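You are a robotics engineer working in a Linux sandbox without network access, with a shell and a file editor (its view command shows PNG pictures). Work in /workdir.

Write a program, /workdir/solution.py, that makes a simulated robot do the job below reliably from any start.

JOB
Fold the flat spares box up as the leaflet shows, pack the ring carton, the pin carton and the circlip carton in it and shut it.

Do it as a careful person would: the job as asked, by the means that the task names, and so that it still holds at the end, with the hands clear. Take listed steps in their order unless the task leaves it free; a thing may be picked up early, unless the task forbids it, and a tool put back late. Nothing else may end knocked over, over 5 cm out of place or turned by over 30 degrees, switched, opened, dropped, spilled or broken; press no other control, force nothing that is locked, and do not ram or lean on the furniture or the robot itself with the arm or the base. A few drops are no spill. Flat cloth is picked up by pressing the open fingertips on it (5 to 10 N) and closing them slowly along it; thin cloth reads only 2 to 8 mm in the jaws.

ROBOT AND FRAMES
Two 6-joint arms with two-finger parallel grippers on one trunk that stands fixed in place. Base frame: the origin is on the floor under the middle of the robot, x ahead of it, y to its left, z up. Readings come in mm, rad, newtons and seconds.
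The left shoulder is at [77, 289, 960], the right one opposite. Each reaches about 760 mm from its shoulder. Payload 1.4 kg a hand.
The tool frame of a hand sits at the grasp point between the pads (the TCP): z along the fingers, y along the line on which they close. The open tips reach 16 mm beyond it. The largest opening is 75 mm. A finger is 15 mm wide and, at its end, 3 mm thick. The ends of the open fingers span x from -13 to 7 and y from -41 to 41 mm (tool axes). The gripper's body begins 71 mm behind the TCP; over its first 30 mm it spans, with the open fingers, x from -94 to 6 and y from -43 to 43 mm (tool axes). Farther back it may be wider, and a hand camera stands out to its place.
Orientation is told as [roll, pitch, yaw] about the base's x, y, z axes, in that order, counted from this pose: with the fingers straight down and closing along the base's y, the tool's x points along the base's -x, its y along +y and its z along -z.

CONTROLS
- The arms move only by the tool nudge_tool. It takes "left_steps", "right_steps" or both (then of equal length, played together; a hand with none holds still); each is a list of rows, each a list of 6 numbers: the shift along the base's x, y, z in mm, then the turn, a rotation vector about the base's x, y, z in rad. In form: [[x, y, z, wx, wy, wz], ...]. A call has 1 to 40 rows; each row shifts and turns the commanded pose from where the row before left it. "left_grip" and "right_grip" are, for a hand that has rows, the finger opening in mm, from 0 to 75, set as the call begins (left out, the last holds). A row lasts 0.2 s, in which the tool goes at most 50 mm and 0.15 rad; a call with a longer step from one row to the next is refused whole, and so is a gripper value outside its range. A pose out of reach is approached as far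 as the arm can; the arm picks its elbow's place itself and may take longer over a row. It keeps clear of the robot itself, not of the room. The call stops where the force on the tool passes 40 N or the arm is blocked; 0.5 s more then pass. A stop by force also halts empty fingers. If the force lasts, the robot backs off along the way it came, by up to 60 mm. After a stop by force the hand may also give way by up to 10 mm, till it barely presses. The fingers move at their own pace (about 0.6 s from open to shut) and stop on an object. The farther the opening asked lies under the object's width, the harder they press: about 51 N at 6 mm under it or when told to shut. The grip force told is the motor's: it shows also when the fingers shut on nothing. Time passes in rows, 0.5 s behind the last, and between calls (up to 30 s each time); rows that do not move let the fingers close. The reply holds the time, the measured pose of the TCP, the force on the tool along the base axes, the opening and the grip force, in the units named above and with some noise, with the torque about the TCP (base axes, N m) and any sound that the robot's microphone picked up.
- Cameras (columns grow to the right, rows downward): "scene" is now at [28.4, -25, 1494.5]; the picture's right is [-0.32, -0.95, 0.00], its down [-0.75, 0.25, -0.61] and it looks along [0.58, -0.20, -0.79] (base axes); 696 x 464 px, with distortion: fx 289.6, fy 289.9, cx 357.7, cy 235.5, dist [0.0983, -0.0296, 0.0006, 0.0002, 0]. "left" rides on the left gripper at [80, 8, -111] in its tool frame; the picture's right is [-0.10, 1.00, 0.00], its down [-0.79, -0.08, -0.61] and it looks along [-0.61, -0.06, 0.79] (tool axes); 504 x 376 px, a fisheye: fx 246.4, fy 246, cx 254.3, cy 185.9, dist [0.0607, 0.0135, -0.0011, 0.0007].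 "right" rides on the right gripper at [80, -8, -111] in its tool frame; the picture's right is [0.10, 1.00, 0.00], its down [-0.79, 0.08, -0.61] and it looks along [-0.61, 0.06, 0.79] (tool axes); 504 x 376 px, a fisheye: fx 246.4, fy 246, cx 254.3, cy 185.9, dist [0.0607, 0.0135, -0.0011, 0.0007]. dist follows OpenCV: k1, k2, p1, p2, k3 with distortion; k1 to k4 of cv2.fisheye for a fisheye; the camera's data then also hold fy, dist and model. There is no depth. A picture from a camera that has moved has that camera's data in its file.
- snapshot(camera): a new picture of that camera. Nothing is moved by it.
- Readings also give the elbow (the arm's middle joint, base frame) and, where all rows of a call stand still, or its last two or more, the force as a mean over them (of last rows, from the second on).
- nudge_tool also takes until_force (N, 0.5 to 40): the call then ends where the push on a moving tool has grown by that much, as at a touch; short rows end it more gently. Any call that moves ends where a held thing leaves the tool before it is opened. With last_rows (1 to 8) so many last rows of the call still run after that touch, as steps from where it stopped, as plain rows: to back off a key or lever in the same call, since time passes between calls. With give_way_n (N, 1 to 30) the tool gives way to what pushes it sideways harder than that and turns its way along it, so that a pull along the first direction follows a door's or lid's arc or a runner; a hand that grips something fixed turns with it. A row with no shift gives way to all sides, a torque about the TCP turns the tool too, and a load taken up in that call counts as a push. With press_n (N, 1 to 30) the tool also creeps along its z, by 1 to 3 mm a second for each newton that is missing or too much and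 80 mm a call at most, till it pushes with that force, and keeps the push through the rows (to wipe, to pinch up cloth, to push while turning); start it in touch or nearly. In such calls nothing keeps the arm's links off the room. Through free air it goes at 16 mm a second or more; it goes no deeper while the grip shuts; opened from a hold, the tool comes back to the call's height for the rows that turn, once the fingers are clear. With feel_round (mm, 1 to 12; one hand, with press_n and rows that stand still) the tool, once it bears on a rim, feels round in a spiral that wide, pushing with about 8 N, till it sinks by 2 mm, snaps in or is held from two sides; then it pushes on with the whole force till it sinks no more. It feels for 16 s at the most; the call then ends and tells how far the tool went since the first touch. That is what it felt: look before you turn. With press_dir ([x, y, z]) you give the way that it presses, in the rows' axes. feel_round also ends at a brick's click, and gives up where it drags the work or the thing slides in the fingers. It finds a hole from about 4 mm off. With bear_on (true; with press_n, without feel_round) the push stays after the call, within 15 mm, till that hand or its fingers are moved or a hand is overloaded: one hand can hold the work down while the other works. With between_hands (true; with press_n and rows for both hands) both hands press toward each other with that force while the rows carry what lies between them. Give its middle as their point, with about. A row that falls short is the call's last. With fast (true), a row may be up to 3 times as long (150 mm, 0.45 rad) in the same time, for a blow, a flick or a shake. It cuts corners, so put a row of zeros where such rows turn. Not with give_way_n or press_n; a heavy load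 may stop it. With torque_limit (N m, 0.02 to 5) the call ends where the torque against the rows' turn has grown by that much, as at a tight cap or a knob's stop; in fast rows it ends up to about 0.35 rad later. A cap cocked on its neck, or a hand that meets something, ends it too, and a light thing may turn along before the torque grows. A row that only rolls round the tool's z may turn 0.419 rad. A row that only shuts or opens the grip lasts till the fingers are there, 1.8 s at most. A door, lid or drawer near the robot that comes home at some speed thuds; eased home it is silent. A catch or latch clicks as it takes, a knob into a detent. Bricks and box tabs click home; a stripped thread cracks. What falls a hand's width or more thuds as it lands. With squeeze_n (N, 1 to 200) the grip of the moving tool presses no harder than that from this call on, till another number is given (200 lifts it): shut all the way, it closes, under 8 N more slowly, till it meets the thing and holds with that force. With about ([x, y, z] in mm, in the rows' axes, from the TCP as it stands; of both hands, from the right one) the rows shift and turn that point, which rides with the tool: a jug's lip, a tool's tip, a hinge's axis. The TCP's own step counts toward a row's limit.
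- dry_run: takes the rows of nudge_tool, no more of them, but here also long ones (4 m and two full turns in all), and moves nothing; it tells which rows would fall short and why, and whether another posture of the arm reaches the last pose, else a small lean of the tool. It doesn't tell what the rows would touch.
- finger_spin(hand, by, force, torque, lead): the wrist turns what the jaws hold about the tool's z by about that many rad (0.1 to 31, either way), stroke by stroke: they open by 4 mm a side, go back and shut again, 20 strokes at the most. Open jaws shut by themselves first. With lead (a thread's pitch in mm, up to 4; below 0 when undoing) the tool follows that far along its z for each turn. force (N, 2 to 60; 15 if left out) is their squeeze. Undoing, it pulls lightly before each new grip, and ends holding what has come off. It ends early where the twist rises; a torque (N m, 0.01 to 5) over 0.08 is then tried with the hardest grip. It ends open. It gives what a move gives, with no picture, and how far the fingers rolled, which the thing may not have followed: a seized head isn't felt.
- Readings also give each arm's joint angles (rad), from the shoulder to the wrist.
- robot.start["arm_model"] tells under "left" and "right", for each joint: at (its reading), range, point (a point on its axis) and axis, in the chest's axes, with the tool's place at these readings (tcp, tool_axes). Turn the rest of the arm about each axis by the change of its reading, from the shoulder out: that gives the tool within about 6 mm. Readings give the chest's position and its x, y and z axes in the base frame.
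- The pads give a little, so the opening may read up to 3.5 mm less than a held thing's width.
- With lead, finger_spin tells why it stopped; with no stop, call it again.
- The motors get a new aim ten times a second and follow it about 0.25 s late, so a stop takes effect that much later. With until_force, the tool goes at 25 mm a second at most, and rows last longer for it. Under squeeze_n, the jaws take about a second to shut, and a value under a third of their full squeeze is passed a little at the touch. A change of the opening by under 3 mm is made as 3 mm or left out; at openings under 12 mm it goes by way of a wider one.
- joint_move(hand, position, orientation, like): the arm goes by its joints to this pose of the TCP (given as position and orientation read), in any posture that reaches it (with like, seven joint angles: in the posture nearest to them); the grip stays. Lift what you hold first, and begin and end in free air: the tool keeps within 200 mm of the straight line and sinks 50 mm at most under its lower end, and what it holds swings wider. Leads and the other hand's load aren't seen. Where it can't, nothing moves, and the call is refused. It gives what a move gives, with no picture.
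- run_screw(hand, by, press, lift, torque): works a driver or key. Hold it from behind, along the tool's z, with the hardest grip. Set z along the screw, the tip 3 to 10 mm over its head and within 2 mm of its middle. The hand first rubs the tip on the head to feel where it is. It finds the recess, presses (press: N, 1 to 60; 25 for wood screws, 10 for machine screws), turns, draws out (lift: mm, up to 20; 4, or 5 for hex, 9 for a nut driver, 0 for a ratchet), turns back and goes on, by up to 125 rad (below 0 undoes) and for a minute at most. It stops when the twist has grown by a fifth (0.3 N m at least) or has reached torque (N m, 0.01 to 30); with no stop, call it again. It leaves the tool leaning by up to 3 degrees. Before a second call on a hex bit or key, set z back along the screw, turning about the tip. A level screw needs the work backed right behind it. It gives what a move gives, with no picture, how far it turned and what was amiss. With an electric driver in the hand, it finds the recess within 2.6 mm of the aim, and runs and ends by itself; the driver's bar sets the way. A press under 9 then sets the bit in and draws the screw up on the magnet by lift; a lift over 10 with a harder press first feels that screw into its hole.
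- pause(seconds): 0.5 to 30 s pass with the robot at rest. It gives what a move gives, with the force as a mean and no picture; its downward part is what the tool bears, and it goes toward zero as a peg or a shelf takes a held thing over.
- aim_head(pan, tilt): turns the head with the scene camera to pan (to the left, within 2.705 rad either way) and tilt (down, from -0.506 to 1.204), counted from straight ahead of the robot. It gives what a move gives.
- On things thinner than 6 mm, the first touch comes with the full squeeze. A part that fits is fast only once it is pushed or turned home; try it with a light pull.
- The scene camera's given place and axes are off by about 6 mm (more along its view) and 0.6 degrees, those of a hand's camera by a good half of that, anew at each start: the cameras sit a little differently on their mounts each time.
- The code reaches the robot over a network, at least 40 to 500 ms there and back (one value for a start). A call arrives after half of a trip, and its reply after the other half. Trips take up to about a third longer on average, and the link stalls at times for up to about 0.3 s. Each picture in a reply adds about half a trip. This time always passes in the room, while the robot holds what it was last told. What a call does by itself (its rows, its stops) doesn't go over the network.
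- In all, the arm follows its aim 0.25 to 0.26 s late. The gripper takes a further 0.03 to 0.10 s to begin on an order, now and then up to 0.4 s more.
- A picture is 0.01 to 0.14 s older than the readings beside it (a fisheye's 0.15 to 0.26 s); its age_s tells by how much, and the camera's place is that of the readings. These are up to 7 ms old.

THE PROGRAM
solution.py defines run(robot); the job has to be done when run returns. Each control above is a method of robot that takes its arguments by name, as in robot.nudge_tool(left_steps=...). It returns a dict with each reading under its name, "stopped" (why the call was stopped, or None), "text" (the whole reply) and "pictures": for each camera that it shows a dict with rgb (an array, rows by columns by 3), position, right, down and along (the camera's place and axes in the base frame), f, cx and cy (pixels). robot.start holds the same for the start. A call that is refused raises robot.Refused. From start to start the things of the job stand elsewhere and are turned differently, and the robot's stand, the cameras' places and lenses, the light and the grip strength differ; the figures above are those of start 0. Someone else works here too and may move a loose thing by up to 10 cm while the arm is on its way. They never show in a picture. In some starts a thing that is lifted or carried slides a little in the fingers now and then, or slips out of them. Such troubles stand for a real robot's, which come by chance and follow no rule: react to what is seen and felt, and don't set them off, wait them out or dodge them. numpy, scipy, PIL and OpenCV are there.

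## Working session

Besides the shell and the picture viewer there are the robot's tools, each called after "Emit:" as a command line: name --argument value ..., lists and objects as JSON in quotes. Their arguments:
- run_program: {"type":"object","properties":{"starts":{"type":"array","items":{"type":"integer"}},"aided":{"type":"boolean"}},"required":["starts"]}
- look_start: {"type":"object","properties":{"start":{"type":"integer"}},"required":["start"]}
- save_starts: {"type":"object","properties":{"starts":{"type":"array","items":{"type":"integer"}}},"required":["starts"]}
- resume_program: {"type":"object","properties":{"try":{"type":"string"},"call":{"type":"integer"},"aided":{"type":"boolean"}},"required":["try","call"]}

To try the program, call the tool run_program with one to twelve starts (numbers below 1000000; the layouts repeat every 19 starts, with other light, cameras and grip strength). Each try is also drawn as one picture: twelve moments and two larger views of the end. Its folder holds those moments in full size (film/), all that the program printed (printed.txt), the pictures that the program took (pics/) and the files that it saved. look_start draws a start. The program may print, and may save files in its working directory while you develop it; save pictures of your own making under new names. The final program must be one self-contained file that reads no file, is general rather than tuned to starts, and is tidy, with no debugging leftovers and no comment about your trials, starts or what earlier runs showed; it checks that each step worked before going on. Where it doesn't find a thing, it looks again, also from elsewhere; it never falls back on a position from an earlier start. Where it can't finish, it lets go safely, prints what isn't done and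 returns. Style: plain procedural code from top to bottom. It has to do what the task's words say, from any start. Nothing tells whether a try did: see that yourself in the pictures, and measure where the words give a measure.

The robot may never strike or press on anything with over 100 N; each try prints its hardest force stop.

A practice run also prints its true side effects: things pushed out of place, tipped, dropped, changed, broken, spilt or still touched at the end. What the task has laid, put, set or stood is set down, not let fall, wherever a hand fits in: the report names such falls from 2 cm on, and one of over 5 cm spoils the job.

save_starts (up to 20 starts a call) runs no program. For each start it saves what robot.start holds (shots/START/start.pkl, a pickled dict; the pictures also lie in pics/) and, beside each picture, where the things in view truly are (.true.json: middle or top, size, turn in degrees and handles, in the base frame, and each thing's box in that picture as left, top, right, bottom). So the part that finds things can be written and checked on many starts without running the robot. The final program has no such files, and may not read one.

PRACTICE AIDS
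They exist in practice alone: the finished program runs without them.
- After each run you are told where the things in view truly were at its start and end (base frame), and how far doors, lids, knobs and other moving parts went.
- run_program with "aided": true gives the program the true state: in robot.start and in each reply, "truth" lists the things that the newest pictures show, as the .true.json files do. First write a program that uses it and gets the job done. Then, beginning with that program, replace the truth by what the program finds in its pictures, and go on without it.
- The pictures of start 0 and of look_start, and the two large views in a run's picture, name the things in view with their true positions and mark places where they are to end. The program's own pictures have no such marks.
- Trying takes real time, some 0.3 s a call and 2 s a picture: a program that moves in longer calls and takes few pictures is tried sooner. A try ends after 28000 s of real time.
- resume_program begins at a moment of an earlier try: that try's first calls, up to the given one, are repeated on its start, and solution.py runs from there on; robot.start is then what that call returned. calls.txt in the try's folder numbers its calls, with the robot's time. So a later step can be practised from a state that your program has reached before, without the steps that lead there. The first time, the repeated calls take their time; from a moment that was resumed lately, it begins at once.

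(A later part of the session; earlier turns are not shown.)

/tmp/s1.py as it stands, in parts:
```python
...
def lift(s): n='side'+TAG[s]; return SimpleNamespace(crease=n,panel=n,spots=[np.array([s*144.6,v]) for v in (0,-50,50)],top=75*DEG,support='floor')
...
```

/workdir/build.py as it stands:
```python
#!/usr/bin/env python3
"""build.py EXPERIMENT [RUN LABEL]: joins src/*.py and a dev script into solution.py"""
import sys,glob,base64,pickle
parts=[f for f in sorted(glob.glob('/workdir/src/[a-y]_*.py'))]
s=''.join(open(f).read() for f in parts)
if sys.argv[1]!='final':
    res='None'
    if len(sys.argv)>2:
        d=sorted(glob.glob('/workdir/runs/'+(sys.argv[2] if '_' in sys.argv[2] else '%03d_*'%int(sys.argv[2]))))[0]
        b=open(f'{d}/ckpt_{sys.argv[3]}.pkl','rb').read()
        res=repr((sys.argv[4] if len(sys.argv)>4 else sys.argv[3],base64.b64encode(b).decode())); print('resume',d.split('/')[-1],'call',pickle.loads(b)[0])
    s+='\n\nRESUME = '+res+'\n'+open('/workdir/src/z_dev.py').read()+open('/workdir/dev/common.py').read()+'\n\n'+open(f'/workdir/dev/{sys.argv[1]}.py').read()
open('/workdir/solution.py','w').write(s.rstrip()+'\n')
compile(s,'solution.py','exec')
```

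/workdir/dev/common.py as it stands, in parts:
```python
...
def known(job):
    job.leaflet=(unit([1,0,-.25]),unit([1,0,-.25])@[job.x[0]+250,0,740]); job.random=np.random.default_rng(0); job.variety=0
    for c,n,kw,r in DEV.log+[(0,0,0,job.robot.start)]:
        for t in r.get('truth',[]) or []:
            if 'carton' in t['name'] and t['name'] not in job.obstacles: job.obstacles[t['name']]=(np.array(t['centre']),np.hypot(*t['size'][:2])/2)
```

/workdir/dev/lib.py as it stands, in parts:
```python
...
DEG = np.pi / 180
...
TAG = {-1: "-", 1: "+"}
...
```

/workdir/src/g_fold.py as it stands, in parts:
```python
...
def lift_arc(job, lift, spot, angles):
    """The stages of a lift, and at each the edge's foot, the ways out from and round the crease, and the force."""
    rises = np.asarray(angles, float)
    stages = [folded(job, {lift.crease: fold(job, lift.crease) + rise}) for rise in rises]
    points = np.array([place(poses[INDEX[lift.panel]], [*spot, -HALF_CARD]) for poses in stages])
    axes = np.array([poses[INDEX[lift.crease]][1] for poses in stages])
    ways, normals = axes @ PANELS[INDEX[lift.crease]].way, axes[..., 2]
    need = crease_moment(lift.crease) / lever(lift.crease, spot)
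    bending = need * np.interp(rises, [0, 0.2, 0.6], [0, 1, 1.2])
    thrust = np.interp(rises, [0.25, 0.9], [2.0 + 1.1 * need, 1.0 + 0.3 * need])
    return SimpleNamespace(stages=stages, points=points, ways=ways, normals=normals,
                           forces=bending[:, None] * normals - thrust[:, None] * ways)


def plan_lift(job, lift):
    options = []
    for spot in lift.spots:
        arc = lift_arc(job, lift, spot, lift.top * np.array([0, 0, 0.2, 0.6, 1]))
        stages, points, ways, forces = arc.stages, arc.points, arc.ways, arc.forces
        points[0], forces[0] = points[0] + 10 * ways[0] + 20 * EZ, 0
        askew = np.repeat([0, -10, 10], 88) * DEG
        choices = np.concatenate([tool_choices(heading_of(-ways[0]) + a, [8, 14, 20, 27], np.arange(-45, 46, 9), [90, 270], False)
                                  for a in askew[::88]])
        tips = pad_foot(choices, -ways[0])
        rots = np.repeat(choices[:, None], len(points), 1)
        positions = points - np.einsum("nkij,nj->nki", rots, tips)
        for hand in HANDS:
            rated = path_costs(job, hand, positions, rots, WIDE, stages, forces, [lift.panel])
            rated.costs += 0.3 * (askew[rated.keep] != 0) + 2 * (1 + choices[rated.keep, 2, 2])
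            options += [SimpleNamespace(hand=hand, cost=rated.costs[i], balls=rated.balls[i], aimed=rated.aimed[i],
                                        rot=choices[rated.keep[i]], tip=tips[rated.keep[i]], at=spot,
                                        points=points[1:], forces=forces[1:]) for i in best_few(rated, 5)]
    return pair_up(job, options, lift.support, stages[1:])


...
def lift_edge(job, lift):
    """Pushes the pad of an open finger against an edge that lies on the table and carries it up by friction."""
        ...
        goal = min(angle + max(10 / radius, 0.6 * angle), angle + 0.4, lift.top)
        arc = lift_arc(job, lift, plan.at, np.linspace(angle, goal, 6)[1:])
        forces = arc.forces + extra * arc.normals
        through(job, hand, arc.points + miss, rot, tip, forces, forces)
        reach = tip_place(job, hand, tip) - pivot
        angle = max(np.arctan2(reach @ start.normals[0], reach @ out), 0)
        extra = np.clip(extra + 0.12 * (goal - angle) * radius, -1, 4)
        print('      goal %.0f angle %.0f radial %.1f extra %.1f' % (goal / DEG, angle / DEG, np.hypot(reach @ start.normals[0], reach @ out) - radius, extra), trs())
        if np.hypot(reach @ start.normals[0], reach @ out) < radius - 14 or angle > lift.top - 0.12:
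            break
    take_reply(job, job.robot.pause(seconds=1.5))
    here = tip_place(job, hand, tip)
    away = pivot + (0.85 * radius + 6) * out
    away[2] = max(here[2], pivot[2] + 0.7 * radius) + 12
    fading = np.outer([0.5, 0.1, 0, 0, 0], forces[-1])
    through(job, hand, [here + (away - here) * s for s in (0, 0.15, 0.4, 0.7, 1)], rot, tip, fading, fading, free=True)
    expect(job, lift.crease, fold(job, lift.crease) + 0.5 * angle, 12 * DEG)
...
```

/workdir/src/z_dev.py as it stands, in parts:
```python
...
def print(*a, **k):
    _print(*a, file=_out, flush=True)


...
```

Emit:
run_program --starts '[4,6,11]' --aided true

```text
start 4: the program ran to its end; ended at 163 s after 70 calls; force stops 0; side effects: kit box is still touched; picture: runs/031_start4/film.png
truly, at the start (base frame, mm): flat spares box middle [372.0, 136.0, 741.0], turned 2.0 degrees; ring carton middle [448.0, -132.0, 749.0], turned 167.0 degrees; flat spares box inside top [372.0, 137.0, 743.0], turned 2.0 degrees; pin carton middle [535.0, -189.0, 750.0], turned -83.0 degrees; circlip carton middle [525.0, -75.0, 749.0], turned -74.0 degrees; flat spares box left side middle [251.0, 132.0, 741.0], turned to 0.0 degrees (shut 90.0, open 0.0); flat spares box left front ear middle [255.0, 34.0, 741.0], turned to -0.0 degrees (shut 90.0, open 0.0); flat spares box front wall middle [375.0, 40.0, 741.0], turned to -0.0 degrees (shut 90.0, open 0.0); flat spares box wall top middle [376.0, 13.0, 741.0], turned to -0.0 degrees (shut 90.0, open 0.0); flat spares box inner wall middle [377.0, -14.0, 741.0], turned to -0.0 degrees (shut 90.0, open 0.0); flat spares box left back ear middle [248.0, 227.0, 741.0], turned to 0.0 degrees (shut 90.0, open 0.0);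 flat spares box back wall middle [369.0, 231.0, 741.0], turned to -0.0 degrees (shut 90.0, open 0.0); flat spares box right side middle [492.0, 140.0, 741.0], turned to 0.0 degrees (shut 90.0, open 0.0); flat spares box right front ear middle [496.0, 42.0, 741.0], turned to -0.0 degrees (shut 90.0, open 0.0); flat spares box right back ear middle [489.0, 235.0, 741.0], turned to 0.0 degrees (shut 90.0, open 0.0); flat spares box left lid wing middle [255.0, 321.0, 741.0], turned to 0.0 degrees (shut 90.0, open 0.0)
truly, at the end (base frame, mm): flat spares box middle [372.0, 135.0, 741.0], turned 2.0 degrees; ring carton middle [448.0, -132.0, 749.0], turned 167.0 degrees; flat spares box inside top [372.0, 137.0, 743.0], turned 2.0 degrees; pin carton middle [535.0, -189.0, 750.0], turned -83.0 degrees; circlip carton middle [525.0, -75.0, 749.0], turned -74.0 degrees; flat spares box front wall middle [375.0, 40.0, 741.0], turned to 0.0 degrees (shut 90.0, open 0.0); flat spares box left side middle [270.0, 132.0, 765.0], turned to 76.3 degrees (shut 90.0, open 0.0); flat spares box right side middle [493.0, 140.0, 742.0], turned to 0.2 degrees (shut 90.0, open 0.0); flat spares box left front ear middle [273.0, 34.0, 765.0], turned to -0.7 degrees (shut 90.0, open 0.0); flat spares box right front ear middle [496.0, 42.0, 742.0], turned to 0.0 degrees (shut 90.0, open 0.0); flat spares box wall top middle [376.0, 12.0, 742.0], turned to -0.0 degrees (shut 90.0, open 0.0); flat spares box inner wall middle [377.0, -15.0, 742.0], turned to -0.0 degrees (shut 90.0, open 0.0); flat spares box back wall middle [369.0, 231.0, 741.0], turned to 0.0 degrees (shut 90.0, open 0.0); flat spares box left back ear middle [266.0, 227.0, 765.0], turned to -0.7 degrees (shut 90.0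, open 0.0); flat spares box right back ear middle [489.0, 235.0, 742.0], turned to 0.0 degrees (shut 90.0, open 0.0); flat spares box lid middle [365.0, 322.0, 741.0], turned to -0.0 degrees (shut 90.0, open 0.0)
truly, parts that move: flat spares box left side turns from 90 (shut) to 0 (open) degrees: 0 at the start, 0 to 134.5 on the way, 76.3 at the end; flat spares box left front ear turns from 90 (shut) to 0 (open) degrees: -0 at the start, -0.7 to -0 on the way, -0.7 at the end; flat spares box front wall turns from 90 (shut) to 0 (open) degrees: -0 at the start, -0 to -0 on the way, 0 at the end; flat spares box wall top turns from 90 (shut) to 0 (open) degrees: -0 at the start, -0 to -0 on the way, -0 at the end; flat spares box inner wall turns from 90 (shut) to 0 (open) degrees: -0 at the start, -0 to -0 on the way, -0 at the end; flat spares box left back ear turns from 90 (shut) to 0 (open) degrees: 0 at the start, -0.7 to 0 on the way, -0.7 at the end; flat spares box back wall turns from 90 (shut) to 0 (open) degrees: -0 at the start, -0 to -0 on the way, 0 at the end; flat spares box right side turns from 90 (shut) to 0 (open) degrees: 0 at the start, 0 to 11.9 on the way, 0.2 at the end

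start 6: the program ran to its end; ended at 172 s after 78 calls; force stops 0; side effects: kit box is still touched; picture: runs/031_start6/film.png
truly, at the start (base frame, mm): flat spares box middle [428.0, 58.0, 741.0], turned -3.0 degrees; ring carton middle [625.0, -138.0, 749.0], turned -59.0 degrees; flat spares box inside top [428.0, 59.0, 743.0], turned -3.0 degrees; pin carton middle [462.0, -198.0, 750.0], turned 113.0 degrees; circlip carton middle [343.0, -167.0, 749.0], turned 13.0 degrees; flat spares box inner wall middle [421.0, -92.0, 741.0], turned to -0.0 degrees (shut 90.0, open 0.0); flat spares box wall top middle [422.0, -66.0, 741.0], turned to -0.0 degrees (shut 90.0, open 0.0); flat spares box left front ear middle [303.0, -34.0, 741.0], turned to -0.0 degrees (shut 90.0, open 0.0); flat spares box front wall middle [423.0, -38.0, 741.0], turned to -0.0 degrees (shut 90.0, open 0.0); flat spares box left side middle [308.0, 63.0, 741.0], turned to 0.0 degrees (shut 90.0, open 0.0); flat spares box left back ear middle [312.0, 158.0, 741.0], turned to 0.0 degrees (shut 90.0, open 0.0); flat spares box left lid wing middle [327.0, 252.0, 741.0], turned to 0.0 degrees (shut 90.0, open 0.0); flat spares box right front ear middle [544.0, -46.0, 741.0], turned to -0.0 degrees (shut 90.0, open 0.0); flat spares box back wall middle [433.0, 153.0, 741.0], turned to -0.0 degrees (shut 90.0, open 0.0); flat spares box lid middle [437.0, 244.0, 741.0], turned to -0.0 degrees (shut 90.0, open 0.0); flat spares box right side middle [549.0, 52.0, 741.0], turned to 0.0 degrees (shut 90.0, open 0.0)
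truly, at the end (base frame, mm): flat spares box middle [429.0, 57.0, 741.0], turned -3.0 degrees; ring carton middle [625.0, -138.0, 749.0], turned -59.0 degrees; flat spares box inside top [429.0, 58.0, 743.0], turned -3.0 degrees; pin carton middle [462.0, -198.0, 750.0], turned 113.0 degrees; circlip carton middle [343.0, -167.0, 749.0], turned 13.0 degrees; flat spares box left side middle [321.0, 62.0, 763.0], turned to 61.8 degrees (shut 90.0, open 0.0); flat spares box right front ear middle [545.0, -47.0, 742.0], turned to 0.0 degrees (shut 90.0, open 0.0); flat spares box right side middle [550.0, 51.0, 742.0], turned to 0.1 degrees (shut 90.0, open 0.0); flat spares box back wall middle [434.0, 152.0, 742.0], turned to 0.0 degrees (shut 90.0, open 0.0); flat spares box front wall middle [424.0, -39.0, 742.0], turned to 0.0 degrees (shut 90.0, open 0.0); flat spares box left back ear middle [326.0, 157.0, 763.0], turned to 0.0 degrees (shut 90.0, open 0.0); flat spares box left front ear middle [317.0, -36.0, 763.0], turned to -0.0 degrees (shut 90.0, open 0.0); flat spares box wall top middle [423.0, -66.0, 742.0], turned to 0.0 degrees (shut 90.0, open 0.0); flat spares box inner wall middle [422.0, -93.0, 742.0], turned to 0.0 degrees (shut 90.0, open 0.0); flat spares box right back ear middle [554.0, 146.0, 742.0], turned to 0.0 degrees (shut 90.0, open 0.0); flat spares box lid middle [438.0, 243.0, 742.0], turned to -0.0 degrees (shut 90.0, open 0.0)
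truly, parts that move: flat spares box inner wall turns from 90 (shut) to 0 (open) degrees: -0 at the start, -0 to -0 on the way, 0 at the end; flat spares box wall top turns from 90 (shut) to 0 (open) degrees: -0 at the start, -0 to -0 on the way, 0 at the end; flat spares box left front ear turns from 90 (shut) to 0 (open) degrees: -0 at the start, -0 to -0 on the way, -0 at the end; flat spares box front wall turns from 90 (shut) to 0 (open) degrees: -0 at the start, -0 to -0 on the way, 0 at the end; flat spares box left side turns from 90 (shut) to 0 (open) degrees: 0 at the start, 0 to 108 on the way, 61.8 at the end; flat spares box left back ear turns from 90 (shut) to 0 (open) degrees: 0 at the start, 0 to 0 on the way, 0 at the end; flat spares box left lid wing turns from 90 (shut) to 0 (open) degrees: 0 at the start, 0 to 0 on the way, 0 at the end; flat spares box right front ear turns from 90 (shut) to 0 (open) degrees: -0 at the start, -0 to 0.1 on the way, 0 at the end

start 11: the program ran to its end; ended at 114 s after 46 calls; force stops 0; side effects: kit box is still touched; picture: runs/031_start11/film.png
truly, at the start (base frame, mm): flat spares box middle [378.0, 106.0, 741.0], turned 20.0 degrees; ring carton middle [284.0, -132.0, 749.0], turned 124.0 degrees; flat spares box inside top [377.0, 107.0, 743.0], turned 20.0 degrees; pin carton middle [454.0, -94.0, 750.0], turned -67.0 degrees; circlip carton middle [444.0, -179.0, 749.0], turned 69.0 degrees; flat spares box left side middle [264.0, 65.0, 741.0], turned to 0.0 degrees (shut 90.0, open 0.0); flat spares box front wall middle [410.0, 15.0, 741.0], turned to -0.0 degrees (shut 90.0, open 0.0); flat spares box left front ear middle [297.0, -27.0, 741.0], turned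 to -0.0 degrees (shut 90.0, open 0.0); flat spares box back wall middle [346.0, 196.0, 741.0], turned to -0.0 degrees (shut 90.0, open 0.0); flat spares box left back ear middle [232.0, 155.0, 741.0], turned to 0.0 degrees (shut 90.0, open 0.0); flat spares box wall top middle [419.0, -10.0, 741.0], turned to -0.0 degrees (shut 90.0, open 0.0); flat spares box inner wall middle [428.0, -36.0, 741.0], turned to -0.0 degrees (shut 90.0, open 0.0); flat spares box right side middle [491.0, 146.0, 741.0], turned to 0.0 degrees (shut 90.0, open 0.0); flat spares box right front ear middle [524.0, 54.0, 741.0], turned to -0.0 degrees (shut 90.0, open 0.0); flat spares box lid middle [315.0, 281.0, 741.0], turned to -0.0 degrees (shut 90.0, open 0.0); flat spares box right back ear middle [459.0, 236.0, 741.0], turned to 0.0 degrees (shut 90.0, open 0.0)
truly, at the end (base frame, mm): flat spares box middle [377.0, 106.0, 741.0], turned 20.0 degrees; ring carton middle [284.0, -132.0, 749.0], turned 124.0 degrees; flat spares box inside top [377.0, 107.0, 743.0], turned 20.0 degrees; pin carton middle [454.0, -94.0, 750.0], turned -67.0 degrees; flat spares box left side middle [264.0, 65.0, 741.0], turned to 0.0 degrees (shut 90.0, open 0.0); flat spares box left front ear middle [297.0, -27.0, 742.0], turned to 0.0 degrees (shut 90.0, open 0.0); flat spares box right side middle [491.0, 146.0, 742.0], turned to 0.0 degrees (shut 90.0, open 0.0); flat spares box back wall middle [345.0, 196.0, 741.0], turned to 0.0 degrees (shut 90.0, open 0.0); flat spares box front wall middle [410.0, 15.0, 742.0], turned to 0.0 degrees (shut 90.0, open 0.0); flat spares box right back ear middle [459.0, 236.0, 742.0], turned to 0.0 degrees (shut 90.0, open 0.0); flat spares box wall top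 middle [419.0, -10.0, 742.0], turned to -0.0 degrees (shut 90.0, open 0.0); flat spares box right front ear middle [524.0, 54.0, 742.0], turned to -0.0 degrees (shut 90.0, open 0.0); flat spares box left back ear middle [232.0, 155.0, 742.0], turned to 0.0 degrees (shut 90.0, open 0.0); flat spares box inner wall middle [428.0, -36.0, 742.0], turned to -0.0 degrees (shut 90.0, open 0.0); flat spares box lid middle [315.0, 281.0, 741.0], turned to -0.0 degrees (shut 90.0, open 0.0); flat spares box right lid wing middle [418.0, 321.0, 742.0], turned to 0.0 degrees (shut 90.0, open 0.0)
truly, parts that move: flat spares box left side turns from 90 (shut) to 0 (open) degrees: 0 at the start, 0 to 9.9 on the way, 0 at the end; flat spares box front wall turns from 90 (shut) to 0 (open) degrees: -0 at the start, -0 to -0 on the way, 0 at the end; flat spares box left front ear turns from 90 (shut) to 0 (open) degrees: -0 at the start, -0 to -0 on the way, 0 at the end; flat spares box back wall turns from 90 (shut) to 0 (open) degrees: -0 at the start, -0 to -0 on the way, 0 at the end; flat spares box left back ear turns from 90 (shut) to 0 (open) degrees: 0 at the start, 0 to 0 on the way, 0 at the end; flat spares box wall top turns from 90 (shut) to 0 (open) degrees: -0 at the start, -0 to -0 on the way, -0 at the end; flat spares box inner wall turns from 90 (shut) to 0 (open) degrees: -0 at the start, -0 to -0 on the way, -0 at the end; flat spares box right side turns from 90 (shut) to 0 (open) degrees: 0 at the start, 0 to 0 on the way, 0 at the end
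```

```bash
cd /workdir && ./p
```

```text
== 031_start11
--- survey at call 0, clock 0
--- sides at call 21, clock 54
   plan right cost 0.25 total 0.84 at [-144.6    0. ] z [ 12.  45. -88.] x [  6. -89. -45.] hold [32.  0.] [-25. -45. -86.]
  25 r 0.97/138 box 376 110 743.5 y19.9 (378 106 y20) 
      down 6 [-4.8 -3.5  1.5]
      slid True [ 0.2 -5.8  0.9]
      goal 12 angle 10 radial -0.3 extra 0.2 s- 9
      goal 22 angle 95 radial -5.1 extra -1.0 
  33 r 0.96/126 box 375 110 743.4 y19.6 (378 106 y20) 
   plan right cost 0.16 total 1.31 at [-144.6  -45. ] z [ 13.  31. -94.] x [  4. -95. -31.] hold [32.  0.] [-25. -45. -86.]
  38 r 0.98/92 box 377 109 743.3 y19.9 (378 106 y20) 
      down 6 [-2.  -0.8  1. ]
      slid True [-0.4 -2.1  0.8]
      goal 12 angle 10 radial 0.3 extra 0.2 s- 10
      goal 22 angle 95 radial -8.5 extra -1.0 
  46 r 1.00/110 box 377 109 743.2 y19.8 (377 106 y20) 
Traceback (most recent call last):
  File "solution.py", line 1628, in run
    step(job)
    ~~~~^^^^^
  File "solution.py", line 1667, in sides
    else: raise Failed('lift')
          ^^^^^^^^^^^^^^^^^^^^
<run_path>.Failed: lift
== 031_start4
--- survey at call 0, clock 0
--- sides at call 21, clock 46
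   plan right cost 0.72 total 1.40 at [-144.6  -45. ] z [ 11.  59. -80.] x [  8. -81. -58.] hold [ 32. -40.] [-24. -42. -88.]
  25 r 0.93/145 box 375 130 741.8 y1.7 (372 136 y2) 
      down 6 [-0.7 -0.7 -5.8]
      down 10 [ 1.   0.4 -7.4]
      down 14 [ 1.7  2.7 -7.7]
      slid True [ 8.4 -3.7 -9.1]
      goal 12 angle 9 radial -0.0 extra 0.3 s- 10
      goal 21 angle 16 radial -0.1 extra 0.8 s- 16
      goal 28 angle 24 radial -0.2 extra 1.2 s- 24
      goal 38 angle 37 radial 0.2 extra 1.3 s- 37
      goal 59 angle 63 radial 0.7 extra 0.8 s- 65
      goal 72 angle 78 radial 0.7 extra 0.2 s- 80
  39 r 0.97/143 box 374 127 741.5 y0.5 (372 135 y2) s- 43
   plan right cost 0.60 total 0.88 at [-144.6  -45. ] z [-35.  67. -66.] x [ 17. -64. -75.] hold [ 32. -40.] [0. 0. 0.]
  41 r 0.97/124 box 378 127 741.4 y1.2 (372 135 y2) s- 43
      stroke side- right short 0.1 miss [1.4 1.1 1.3] extra 0.0 s- 134
      held s- 134
  45 r 0.97/130 box 375 127 741.5 y-0.4 (372 135 y2) s- 76
   plan left cost 0.20 total 1.48 at [144.6   0. ] z [-13. -31. -94.] x [  4. -95.  31.] hold [-32. -40.] [ 12.  16. -98.]
  51 l 0.97/73 box 378 125 741.4 y1.2 (372 135 y2) s- 76
      down 6 [-2.2 -1.1  1.3]
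      slid True [-0.8  0.1  2. ]
      goal 12 angle 12 radial 0.6 extra 0.0 s- 76 s+ 12
      goal 24 angle 70 radial -34.0 extra -1.0 s- 76
  59 l 0.90/72 box 377 128 741.2 y0.9 (372 135 y2) s- 76
   plan left cost 0.27 total 1.97 at [144.6 -45. ] z [-12. -45. -88.] x [ -6.  89. -45.] hold [-32. -40.] [0. 0. 0.]
  62 l 1.00/80 box 379 126 741.5 y1.5 (372 135 y2) s- 76
      down 6 [-1.1  1.2  3.4]
      slid True [-2.2  1.7  3.7]
      goal 12 angle 11 radial 1.8 extra 0.0 s- 76 s+ 12
      goal 23 angle 81 radial -38.5 extra -1.0 s- 76
  70 l 0.99/78 box 380 126 741.4 y1.2 (372 135 y2) s- 76
Traceback (most recent call last):
  File "solution.py", line 1628, in run
    step(job)
    ~~~~^^^^^
  File "solution.py", line 1667, in sides
    else: raise Failed('lift')
          ^^^^^^^^^^^^^^^^^^^^
<run_path>.Failed: lift
== 031_start6
--- survey at call 0, clock 0
--- sides at call 21, clock 44
   plan right cost 0.40 total 1.20 at [-144.6  -45. ] z [ 11.  59. -80.] x [  8. -81. -58.] hold [32.  0.] [-13. -21. -97.]
  25 r 0.96/130 box 425 61 745.0 y-2.4 (428 57 y-3) 
      down 6 [ 0.2 -0.9 -6.4]
      down 10 [ 1.3  2.1 -7.1]
      down 14 [ 1.7  2.9 -7.9]
      slid True [ 4.1 -1.  -7.8]
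      goal 12 angle 10 radial -0.6 extra 0.2 s- 9
      goal 22 angle 16 radial -0.6 extra 0.8 s- 15
      goal 28 angle 24 radial -0.4 extra 1.2 s- 23
      goal 38 angle 34 radial 0.2 extra 1.6 s- 33
      goal 55 angle 56 radial 1.0 extra 1.4 s- 56
      goal 72 angle 80 radial 0.8 extra 0.7 s- 81
  39 r 0.97/128 box 422 58 744.9 y-3.4 (428 57 y-3) s- 43
   plan right cost 0.19 total 1.22 at [-144.6    0. ] z [  0.  47. -88.] x [  0. -88. -47.] hold [ 0. 40.] [ -8. -51. -86.]
  44 r 0.96/93 box 423 57 745.2 y-4.3 (428 57 y-3) s- 43
      stroke side- right short 7.9 miss [-17.2  -3.1  -4.1] extra 0.0 s- 107
      stroke side- right short 8.4 miss [-17.1  -4.3  -3.4] extra 1.8 s- 108
      stroke side- right short 8.3 miss [-16.9  -4.3  -3.4] extra 2.0 s- 108
      held s- 108
  50 r 0.68/43 box 427 58 745.2 y-3.0 (429 57 y-3) s- 62
   plan right cost 0.91 total 1.77 at [144.6 -45. ] z [-10.  71. -70.] x [-10. -71. -70.] hold [-32.   0.] [  5. -31. -95.]
  56 r 1.00/109 box 423 60 745.2 y-2.1 (429 57 y-3) s- 62
      down 6 [-3.5 -3.8  1.7]
      slid True [ 0.5 -2.6  3. ]
      goal 12 angle 12 radial 2.2 extra -0.0 s- 62 s+ 11
      goal 24 angle 70 radial -38.5 extra -1.0 s- 62
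  64 r 0.81/103 box 425 59 745.2 y-2.7 (429 57 y-3) s- 62
   plan right cost 1.10 total 2.03 at [144.6 -45. ] z [-10.  71. -70.] x [-10. -71. -70.] hold [-32.   0.] [  4. -31. -95.]
  70 r 1.00/104 box 424 59 745.3 y-2.1 (429 57 y-3) s- 62
      down 6 [ 0.5 -0.6  2.2]
      slid True [-0.8 -0.5  3.2]
      goal 12 angle 8 radial 1.4 extra 0.4 s- 62 s+ 8
      goal 20 angle 36 radial -30.8 extra -1.0 s- 62
  78 r 0.81/100 box 423 58 745.2 y-2.9 (429 57 y-3) s- 62
Traceback (most recent call last):
  File "solution.py", line 1628, in run
    step(job)
    ~~~~^^^^^
  File "solution.py", line 1667, in sides
    else: raise Failed('lift')
          ^^^^^^^^^^^^^^^^^^^^
<run_path>.Failed: lift
```

```bash
cd /workdir && cat dev/x6.py | cut -c1-260; ./p 027 200 | head -40; ./p 028 200 | head -60
```

```text
def contact2(rots,opening,inward):
    P=claw_points(opening); points=turned(rots,P)
    h=points[...,2]-points[...,2].min(1,keepdims=True); lead=points@inward
    low=P[points[...,2].argmin(1)]; side=np.sign(low[:,1]+1e-9)
    same=(np.sign(P[None,:,1]+1e-9)==side[:,None])|(opening==0)
    other=np.where(same,np.inf,h).min(1)
    pick=np.where((h<=3)&same,lead,-np.inf).argmax(1); rows=np.arange(len(rots))
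    tips=np.einsum("nji,nj->ni",rots,points[rows,pick]-h[rows,pick,None]*EZ)
    return tips,other,-side*(rots[:,:,1]@inward),rots[:,:,0]@inward
def trials(job):
    job.leaflet=(unit([1,0,-.25]),unit([1,0,-.25])@[job.x[0]+290,0,740]); job.random=np.random.default_rng(0); job.variety=0
    name='side+'; spot=np.array([144.6,20]); hand='left'
    lift=SimpleNamespace(crease=name,panel=name,rise=10*DEG,support='floor')
    for kind,opening,wpad,wx,wtilt in (('back',0,1,0,0),('+x',0,0,1,0),('-x',0,0,-1,0),('pad',60,1,0,6),('pad+x',60,.6,.8,0),('pad-x',60,.6,-.8,0),('open+x',60,0,1,0),('open-x',60,0,-1,0),('pad+x over',60,.6,.8,-18),('back over',0,1,0,-18),('back under',0,1,0,
        stages,points,ways,forces=lift_arc(job,lift,spot,[0,0,1]); points[0]+=12*ways[0]+20*EZ; forces[0]=0
        ch=tool_choices(np.pi+job.x[5],[wtilt],np.arange(-45,46,7.5),np.arange(0,360,10))
        tips,other,pad,xf=contact2(ch,opening,-ways[0])
        if opening==0: pad=np.abs(pad)
        miss=np.hypot(pad-wpad,xf-wx); keep=(other>5.5)&(miss<.3)
        ch,tips,miss,pad,xf=ch[keep],tips[keep],miss[keep],pad[keep],xf[keep]
        if not len(ch): print(kind,'none'); continue
        rots=np.repeat(ch[:,None],3,1); pos=points-np.einsum("nkij,nj->nki",rots,tips)
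        r=path_costs(job,hand,pos,rots,opening,stages,forces,[name]); r.costs+=1.5*(1+ch[r.keep,2,2])+3*miss[r.keep]
        opts=[SimpleNamespace(hand=hand,cost=r.costs[i],balls=r.balls[i],aimed=r.aimed[i],rot=ch[r.keep[i]],tip=tips[r.keep[i]],at=spot,points=points[1:],forces=forces[1:],pad=pad[r.keep[i]],xf=xf[r.keep[i]]) for i in best_few(r,5)]
        try: p=pair_up(job,opts,'floor',stages[1:])
        except Failed: print(kind,'no plan'); continue
        B=box_pose(job.x)[1]; s='%-11s z%s pad %.1f x %.1f'%(kind,(B.T@p.rot[:,2]*100).round(),p.pad,p.xf)
        take_hold(job,p); rot,tip=p.rot,p.tip
        travel(job,hand,at_tip(points[0],rot,tip),opening); pic=take_picture(job,hand); cheat(job); loosen(job,2.5); absorb_fit(job,fit_box(job,new_view(job,hand,pic))); expect(job,name,0,.01)
        _,points,ways,forces=lift_arc(job,lift,spot,[0,.3,.65,1])
        out=unit(ways[0]*[1,1,0]); foot=np.r_[points[0,:2],table_height(job)]
        through(job,hand,[foot+a*out+b*EZ for a,b in ((9,12),(7,5),(7,0),(7,0),(7,0))],rot,tip,[-b*EZ for b in (0,0,1,3,5)],rest=1)
        m=tip_place(job,hand,tip)-points[0]; s+=' down %.1f %.1f'%(m@out,m[2]); foot[2]+=m[2]
        through(job,hand,[foot+a*out for a in (5,2,0,0,0,0)],rot,tip,[-a*out-b*EZ for a,b in ((1,5),(2,5),(3,5),(5,5),(7,5),(8,4))],rest=1)
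        miss=tip_place(job,hand,tip)-points[0]; s+=' contact %.1f %.1f |'%(miss@out,miss[2])
        ups=unit(np.cross(np.cross(ways,EZ),ways)); F=2.2*np.array([0,.3,.65,1])[:,None]*ups
        through(job,hand,points+miss,rot,tip,F-8*ways,rest=1); s+=' 8:%.1f'%tr('s+')
        for T in (6,5,4,3,2.2,1.5,.8,0,-.7):
            if tr('s+')<2: break
            through(job,hand,points[-1:]+miss,rot,tip,F[-1:]-T*ways[-1],rest=1); s+=' %g:%.1f'%(T,tr('s+'))
        print(s)
        here=tip_place(job,hand,tip)
        through(job,hand,[here+5*EZ+s*(foot+14*out-here)*[1,1,0] for s in (.1,.5,1)]+[foot+14*out+25*EZ],rot,tip,free=True)
DEV_STEPS=[('survey',survey),('sides',trials)]
== 027_start4
--- sides at call 21, clock 46
back        z[  0. -26. -97.] pad 1.0 x 0.0 down 4.4 3.9 contact -0.2 4.2 | 8:8.8 6:9.4 5:9.4 4:0.2
+x          z[  0. -50. -87.] pad 0.0 x 1.0 down 8.4 1.0 contact -0.1 1.9 | 8:7.2 6:0.3
-x no plan
pad         z[-10. -26. -96.] pad 1.0 x -0.0 down 5.5 2.7 contact 1.7 3.4 | 8:7.9 6:8.3 5:9.4 4:8.6 3:8.5 2.2:7.8 1.5:0.3
pad+x       z[  0. -61. -79.] pad 0.6 x 0.8 down 5.7 2.7 contact 1.5 2.9 | 8:7.6 6:9.5 5:8.0 4:8.3 3:0.1
pad-x       z[  0.  38. -92.] pad 0.6 x -0.8 down 6.1 3.0 contact 0.8 3.8 | 8:7.3 6:9.7 5:8.5 4:8.1 3:0.1
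open+x      z[  0. -61. -79.] pad 0.0 x 1.0 down 7.7 2.7 contact -0.7 3.1 | 8:6.1 6:7.9 5:8.2 4:8.6 3:0.2
open-x no plan
pad+x over  z[ 29. -38. -88.] pad 0.6 x 0.8 down 6.4 5.9 contact 6.1 7.3 | 8:8.4 6:8.5 5:8.6 4:8.6 3:0.3
back over   z[ 31.  -0. -95.] pad 1.0 x -0.0 down 5.3 3.8 contact 1.7 5.2 | 8:9.2 6:9.3 5:-0.0
back under  z[-21. -50. -84.] pad 1.0 x -0.1 down 9.5 2.9 contact -4.1 4.2 | 8:9.3 6:9.3 5:-0.0
--- end at call 114, clock 229
== 028_start2
--- survey at call 0, clock 0
--- sides at call 21, clock 49
   plan right cost 0.43 total 1.24 at [-144.6   45. ] z [ 39.  45. -80.] x [ 20. -89. -41.] hold [32. 40.] [-16. -49. -86.]
  25 r 0.99/136 box 442 113 741.7 y13.3 (437 122 y14) 
      level -0.0
 contact out 1.1 up -0.5
      lifted side- miss radial -23.7 all [ 10.1 -27.1 -23.5] 
  30 r 0.99/138 box 442 112 741.7 y12.6 (437 122 y14) 
   plan right cost 0.81 total 1.64 at [-144.6    0. ] z [ 25.  59. -77.] x [ 18. -81. -56.] hold [32.  0.] [-30. -37. -88.]
  36 r 0.99/165 box 442 115 740.7 y13.4 (437 122 y14) 
      level 0.6
 contact out 7.3 up -0.5
      lifted side- miss radial -21.1 all [ 13.9 -23.7 -19.9] 
  41 r 0.99/154 box 443 114 740.8 y12.6 (437 122 y14) 
Traceback (most recent call last):
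  File "solution.py", line 1602, in run
    step(job)
    ~~~~^^^^^
  File "solution.py", line 1641, in sides
    else: raise Failed('lift')
          ^^^^^^^^^^^^^^^^^^^^
<run_path>.Failed: lift
== 028_start4
--- survey at call 0, clock 0
--- sides at call 21, clock 46
   plan right cost 0.24 total 1.38 at [-144.6  -45. ] z [  8.  45. -89.] x [  4. -89. -45.] hold [32.  0.] [ -7. -51. -86.]
  25 r 0.90/139 box 376 130 741.9 y1.7 (372 136 y2) 
      level -2.1
 contact out -5.2 up -4.6
      lifted side- miss radial -22.2 all [ 14.5 -22.6 -19.7] s- 6
  30 r 0.94/143 box 380 128 742.2 y6.2 (383 129 y8) s- 6
   plan right cost 0.42 total 1.77 at [-144.6  -45. ] z [  8.  45. -89.] x [  4. -89. -45.] hold [0. 0.] [-11. -50. -86.]
  35 r 0.96/128 box 389 127 741.6 y7.5 (382 129 y8) s- 6
      level -3.5
 contact out 3.4 up -5.1
      lifted side- miss radial -10.6 all [-16.1  -4.3 -14.3] s- 43
  40 r 0.99/143 box 389 123 741.7 y7.8 (386 130 y9) s- 20
Traceback (most recent call last):
  File "solution.py", line 1602, in run
    step(job)
    ~~~~^^^^^
  File "solution.py", line 1641, in sides
    else: raise Failed('lift')
          ^^^^^^^^^^^^^^^^^^^^
<run_path>.Failed: lift
== 028_start6
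--- survey at call 0, clock 0
--- sides at call 21, clock 44
   plan right cost 0.45 total 1.45 at [-144.6    0. ] z [ 15.  59. -79.] x [ 11. -81. -58.] hold [32.  0.] [ -8. -51. -86.]
  25 r 0.93/149 box 424 62 744.9 y-2.8 (428 57 y-3) 
      level -9.2
 contact out -6.4 up -7.6
      lifted side- miss radial -23.1 all [-25.8 -21.3 -28.8] s- 23
  30 r 0.93/139 box 432 60 745.5 y1.1 (439 50 y3) s- 8
   plan right cost 0.54 total 1.81 at [-144.6    0. ] z [ 17.  45. -87.] x [  9. -89. -45.] hold [ 0. 40.] [-11. -50. -86.]
  35 r 0.84/111 box 437 57 745.9 y1.8 (439 50 y3) s- 8
      level -7.6
 contact out -1.8 up -7.8
      lifted side- miss radial -14.4 all [-29.5  -9.9 -21.1] s- 30
```

```bash
cd /workdir && python3 - <<'EOF'
s=open('src/g_fold.py').read()
s=s.replace('[8, 14, 20, 27]','[6, 9, 14, 20]').replace('thrust = np.interp(rises, [0.25, 0.9], [2.0 + 1.1 * need, 1.0 + 0.3 * need])','thrust = np.interp(rises, [0.5, 1.2], [3.0 + 2.1 * need, 1.5 + 0.8 * need])')
s=s.replace('''            rated.costs += 0.3 * (askew[rated.keep] != 0) + 2 * (1 + choices[rated.keep, 2, 2])''','''            rated.costs += (0.3 * (askew[rated.keep] != 0) + 2 * (1 + choices[rated.keep, 2, 2])
                            + 5 * np.abs(choices[rated.keep, 2, 1]))''')
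s=s.replace("radius - 14 or angle > lift.top - 0.12","radius - 5 or angle > lift.top - 0.12")
open('src/g_fold.py','w').write(s)
EOF
cat > dev/x8.py <<'EOF'
def far(job):
    known(job)
    for s in (1,-1):
        name='side'+TAG[s]; spots=[np.array([s*144.6,v]) for v in (0,-45,45)]
        try: lift_edge(job,SimpleNamespace(crease=name,panel=name,spots=spots,top=72*DEG,support='floor'))
        except Failed as e: print('FAILED',e)
DEV_STEPS=[('survey',survey),('sides',far)]
EOF
./build.py x8
```

```text
(no output)
```

Emit:
run_program --starts '[4,11]' --aided true

```text
start 4: the program ran to its end; ended at 111 s after 43 calls; force stops 0; side effects: kit box is still touched; picture: runs/032_start4/film.png
truly, at the start (base frame, mm): flat spares box middle [372.0, 136.0, 741.0], turned 2.0 degrees; ring carton middle [448.0, -132.0, 749.0], turned 167.0 degrees; flat spares box inside top [372.0, 137.0, 743.0], turned 2.0 degrees; pin carton middle [535.0, -189.0, 750.0], turned -83.0 degrees; circlip carton middle [525.0, -75.0, 749.0], turned -74.0 degrees; flat spares box left side middle [251.0, 132.0, 741.0], turned to 0.0 degrees (shut 90.0, open 0.0); flat spares box left front ear middle [255.0, 34.0, 741.0], turned to -0.0 degrees (shut 90.0, open 0.0); flat spares box front wall middle [375.0, 40.0, 741.0], turned to -0.0 degrees (shut 90.0, open 0.0); flat spares box wall top middle [376.0, 13.0, 741.0], turned to -0.0 degrees (shut 90.0, open 0.0); flat spares box inner wall middle [377.0, -14.0, 741.0], turned to -0.0 degrees (shut 90.0, open 0.0); flat spares box left back ear middle [248.0, 227.0, 741.0], turned to 0.0 degrees (shut 90.0, open 0.0); flat spares box back wall middle [369.0, 231.0, 741.0], turned to -0.0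 degrees (shut 90.0, open 0.0); flat spares box right side middle [492.0, 140.0, 741.0], turned to 0.0 degrees (shut 90.0, open 0.0); flat spares box right front ear middle [496.0, 42.0, 741.0], turned to -0.0 degrees (shut 90.0, open 0.0); flat spares box right back ear middle [489.0, 235.0, 741.0], turned to 0.0 degrees (shut 90.0, open 0.0); flat spares box left lid wing middle [255.0, 321.0, 741.0], turned to 0.0 degrees (shut 90.0, open 0.0)
truly, at the end (base frame, mm): flat spares box middle [366.0, 115.0, 741.0], turned 3.0 degrees; ring carton middle [447.0, -127.0, 749.0], turned 166.0 degrees; flat spares box inside top [366.0, 116.0, 743.0], turned 3.0 degrees; pin carton middle [535.0, -189.0, 750.0], turned -83.0 degrees; circlip carton middle [525.0, -75.0, 749.0], turned -74.0 degrees; flat spares box left side middle [245.0, 108.0, 741.0], turned to -0.0 degrees (shut 90.0, open 0.0); flat spares box right side middle [484.0, 121.0, 752.0], turned to 24.8 degrees (shut 90.0, open 0.0); flat spares box back wall middle [360.0, 210.0, 742.0], turned to 0.0 degrees (shut 90.0, open 0.0); flat spares box left front ear middle [251.0, 10.0, 742.0], turned to 0.0 degrees (shut 90.0, open 0.0); flat spares box right back ear middle [478.0, 216.0, 752.0], turned to 0.0 degrees (shut 90.0, open 0.0); flat spares box left back ear middle [240.0, 203.0, 742.0], turned to 0.0 degrees (shut 90.0, open 0.0); flat spares box front wall middle [371.0, 19.0, 742.0], turned to 0.0 degrees (shut 90.0, open 0.0); flat spares box right front ear middle [489.0, 24.0, 752.0], turned to -0.0 degrees (shut 90.0, open 0.0); flat spares box wall top middle [373.0, -8.0, 742.0], turned to 0.0 degrees (shut 90.0, open 0.0); flat spares box lid middle [355.0, 300.0, 742.0], turned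 to -0.0 degrees (shut 90.0, open 0.0); flat spares box inner wall middle [374.0, -35.0, 742.0], turned to 0.0 degrees (shut 90.0, open 0.0)
truly, parts that move: flat spares box left side turns from 90 (shut) to 0 (open) degrees: 0 at the start, 0 to 0 on the way, -0 at the end; flat spares box left front ear turns from 90 (shut) to 0 (open) degrees: -0 at the start, -0 to -0 on the way, 0 at the end; flat spares box front wall turns from 90 (shut) to 0 (open) degrees: -0 at the start, -0 to -0 on the way, 0 at the end; flat spares box wall top turns from 90 (shut) to 0 (open) degrees: -0 at the start, -0 to -0 on the way, 0 at the end; flat spares box inner wall turns from 90 (shut) to 0 (open) degrees: -0 at the start, -0 to -0 on the way, 0 at the end; flat spares box left back ear turns from 90 (shut) to 0 (open) degrees: 0 at the start, 0 to 0 on the way, 0 at the end; flat spares box back wall turns from 90 (shut) to 0 (open) degrees: -0 at the start, -0 to -0 on the way, 0 at the end; flat spares box right side turns from 90 (shut) to 0 (open) degrees: 0 at the start, 0 to 42.3 on the way, 24.8 at the end

start 11: the program ran to its end; ended at 119 s after 46 calls; force stops 0; side effects: kit box is still touched; picture: runs/032_start11/film.png
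truly, at the start (base frame, mm): flat spares box middle [378.0, 106.0, 741.0], turned 20.0 degrees; ring carton middle [284.0, -132.0, 749.0], turned 124.0 degrees; flat spares box inside top [377.0, 107.0, 743.0], turned 20.0 degrees; pin carton middle [454.0, -94.0, 750.0], turned -67.0 degrees; circlip carton middle [444.0, -179.0, 749.0], turned 69.0 degrees; flat spares box left side middle [264.0, 65.0, 741.0], turned to 0.0 degrees (shut 90.0, open 0.0); flat spares box front wall middle [410.0, 15.0, 741.0], turned to -0.0 degrees (shut 90.0, open 0.0); flat spares box left front ear middle [297.0, -27.0, 741.0], turned to -0.0 degrees (shut 90.0, open 0.0); flat spares box back wall middle [346.0, 196.0, 741.0], turned to -0.0 degrees (shut 90.0, open 0.0); flat spares box left back ear middle [232.0, 155.0, 741.0], turned to 0.0 degrees (shut 90.0, open 0.0); flat spares box wall top middle [419.0, -10.0, 741.0], turned to -0.0 degrees (shut 90.0, open 0.0); flat spares box inner wall middle [428.0, -36.0, 741.0], turned to -0.0 degrees (shut 90.0, open 0.0); flat spares box right side middle [491.0, 146.0, 741.0], turned to 0.0 degrees (shut 90.0, open 0.0); flat spares box right front ear middle [524.0, 54.0, 741.0], turned to -0.0 degrees (shut 90.0, open 0.0); flat spares box lid middle [315.0, 281.0, 741.0], turned to -0.0 degrees (shut 90.0, open 0.0); flat spares box right back ear middle [459.0, 236.0, 741.0], turned to 0.0 degrees (shut 90.0, open 0.0)
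truly, at the end (base frame, mm): flat spares box middle [378.0, 106.0, 741.0], turned 20.0 degrees; ring carton middle [284.0, -132.0, 749.0], turned 124.0 degrees; flat spares box inside top [377.0, 107.0, 743.0], turned 20.0 degrees; pin carton middle [454.0, -94.0, 750.0], turned -67.0 degrees; circlip carton middle [444.0, -179.0, 749.0], turned 69.0 degrees; flat spares box left side middle [264.0, 65.0, 742.0], turned to 1.0 degrees (shut 90.0, open 0.0); flat spares box right side middle [489.0, 146.0, 751.0], turned to 24.2 degrees (shut 90.0, open 0.0); flat spares box back wall middle [345.0, 196.0, 741.0], turned to 0.0 degrees (shut 90.0, open 0.0); flat spares box left front ear middle [297.0, -26.0, 742.0], turned to 0.0 degrees (shut 90.0, open 0.0); flat spares box left back ear middle [232.0, 155.0, 742.0], turned to 0.0 degrees (shut 90.0, open 0.0); flat spares box front wall middle [410.0, 16.0, 742.0], turned to 0.0 degrees (shut 90.0, open 0.0); flat spares box right back ear middle [457.0, 235.0, 751.0], turned to -0.0 degrees (shut 90.0, open 0.0); flat spares box wall top middle [419.0, -10.0, 742.0], turned to -0.0 degrees (shut 90.0, open 0.0); flat spares box right front ear middle [522.0, 54.0, 751.0], turned to -0.0 degrees (shut 90.0, open 0.0); flat spares box inner wall middle [428.0, -35.0, 742.0], turned to -0.0 degrees (shut 90.0, open 0.0); flat spares box lid middle [315.0, 281.0, 742.0], turned to 0.0 degrees (shut 90.0, open 0.0)
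truly, parts that move: flat spares box left side turns from 90 (shut) to 0 (open) degrees: 0 at the start, 0 to 5 on the way, 1 at the end; flat spares box front wall turns from 90 (shut) to 0 (open) degrees: -0 at the start, -0 to -0 on the way, 0 at the end; flat spares box left front ear turns from 90 (shut) to 0 (open) degrees: -0 at the start, -0 to -0 on the way, 0 at the end; flat spares box back wall turns from 90 (shut) to 0 (open) degrees: -0 at the start, -0 to -0 on the way, 0 at the end; flat spares box left back ear turns from 90 (shut) to 0 (open) degrees: 0 at the start, 0 to 0 on the way, 0 at the end; flat spares box wall top turns from 90 (shut) to 0 (open) degrees: -0 at the start, -0 to -0 on the way, -0 at the end; flat spares box inner wall turns from 90 (shut) to 0 (open) degrees: -0 at the start, -0 to -0 on the way, -0 at the end; flat spares box right side turns from 90 (shut) to 0 (open) degrees: 0 at the start, 0 to 53.9 on the way, 24.2 at the end
```

```bash
cd /workdir && ./p
```

```text
== 032_start11
--- survey at call 0, clock 0
--- sides at call 21, clock 54
   plan left cost 0.82 total 1.83 at [144.6 -45. ] z [-10. -16. -98.] x [ -2.  99. -16.] hold [-64. -40.] [ 30. -10. -95.]
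  25 l 1.00/83 box 376 107 745.4 y19.8 (378 106 y20) 
      down 6 [-2.   3.   0.1]
      slid True [-1.3  0.9  1.4]
      goal 12 angle 10 radial 0.6 extra 0.2 s+ 9
      goal 22 angle 17 radial 0.6 extra 0.7 s+ 16
      goal 29 angle 19 radial 0.9 extra 1.7 s+ 18
      goal 31 angle 30 radial 0.9 extra 1.8 s+ 30
      goal 47 angle 53 radial 0.7 extra 1.2 s+ 54
      goal 72 angle 126 radial -6.2 extra -1.0 s+ 24
  37 l 0.99/85 box 376 109 745.3 y19.8 (378 106 y20) s+ 24
   plan right cost 1.65 total 2.17 at [-144.6    0. ] z [  8.  59. -80.] x [  6. -81. -58.] hold [32.  0.] [-37. -30. -88.]
  42 r 0.98/129 box 377 111 744.3 y19.6 (378 106 y20) s+ 24
      down 6 [-7.7 -4.9  1. ]
      slid True [-2.3 -7.9  0.4]
   [46] stopped in row 5 (right hand): the arm was blocked (hand on something outside); the commanded pose is now the measured one
FAILED the right hand was stopped at the box
--- end at call 46, clock 119
== 032_start4
--- survey at call 0, clock 0
--- sides at call 21, clock 46
   plan left cost 0.87 total 1.81 at [144.6   0. ] z [ -9. -45. -89.] x [  5. -89.  45.] hold [-64.   0.] [   0.   -0. -100.]
  25 l 0.92/110 box 380 125 743.1 y1.2 (372 136 y2) 
      down 6 [ 0.3 -0.4  1.4]
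      slid True [-1.4  0.4  2.7]
      goal 12 angle 10 radial 1.2 extra 0.2 s+ 10
      goal 21 angle 21 radial 1.0 extra 0.3 s+ 21
      goal 33 angle 27 radial 1.7 extra 0.9 s+ 27
      goal 43 angle 41 radial 1.3 extra 1.1 s+ 42
      goal 64 angle 122 radial -12.4 extra -1.0 s+ 25
   [35] left hand out of reach, approached as far as the arm can: row 1 (row 1: the arm would meet the other arm; short by 13.0 mm and 0.052 rad)
FAILED the left hand was stopped at the box
   plan right cost 1.56 total 2.08 at [-144.6    0. ] z [  7.  71. -70.] x [  7. -71. -70.] hold [32.  0.] [-24. -42. -88.]
  42 r 0.82/65 box 373 123 742.8 y2.2 (366 115 y3) s+ 25
   [43] right hand out of reach, approached as far as the arm can: row 1 (row 1: the arm would meet the robot's body; short by 34.0 mm and 0.035 rad)
FAILED the right hand was stopped at the box
--- end at call 43, clock 111
```

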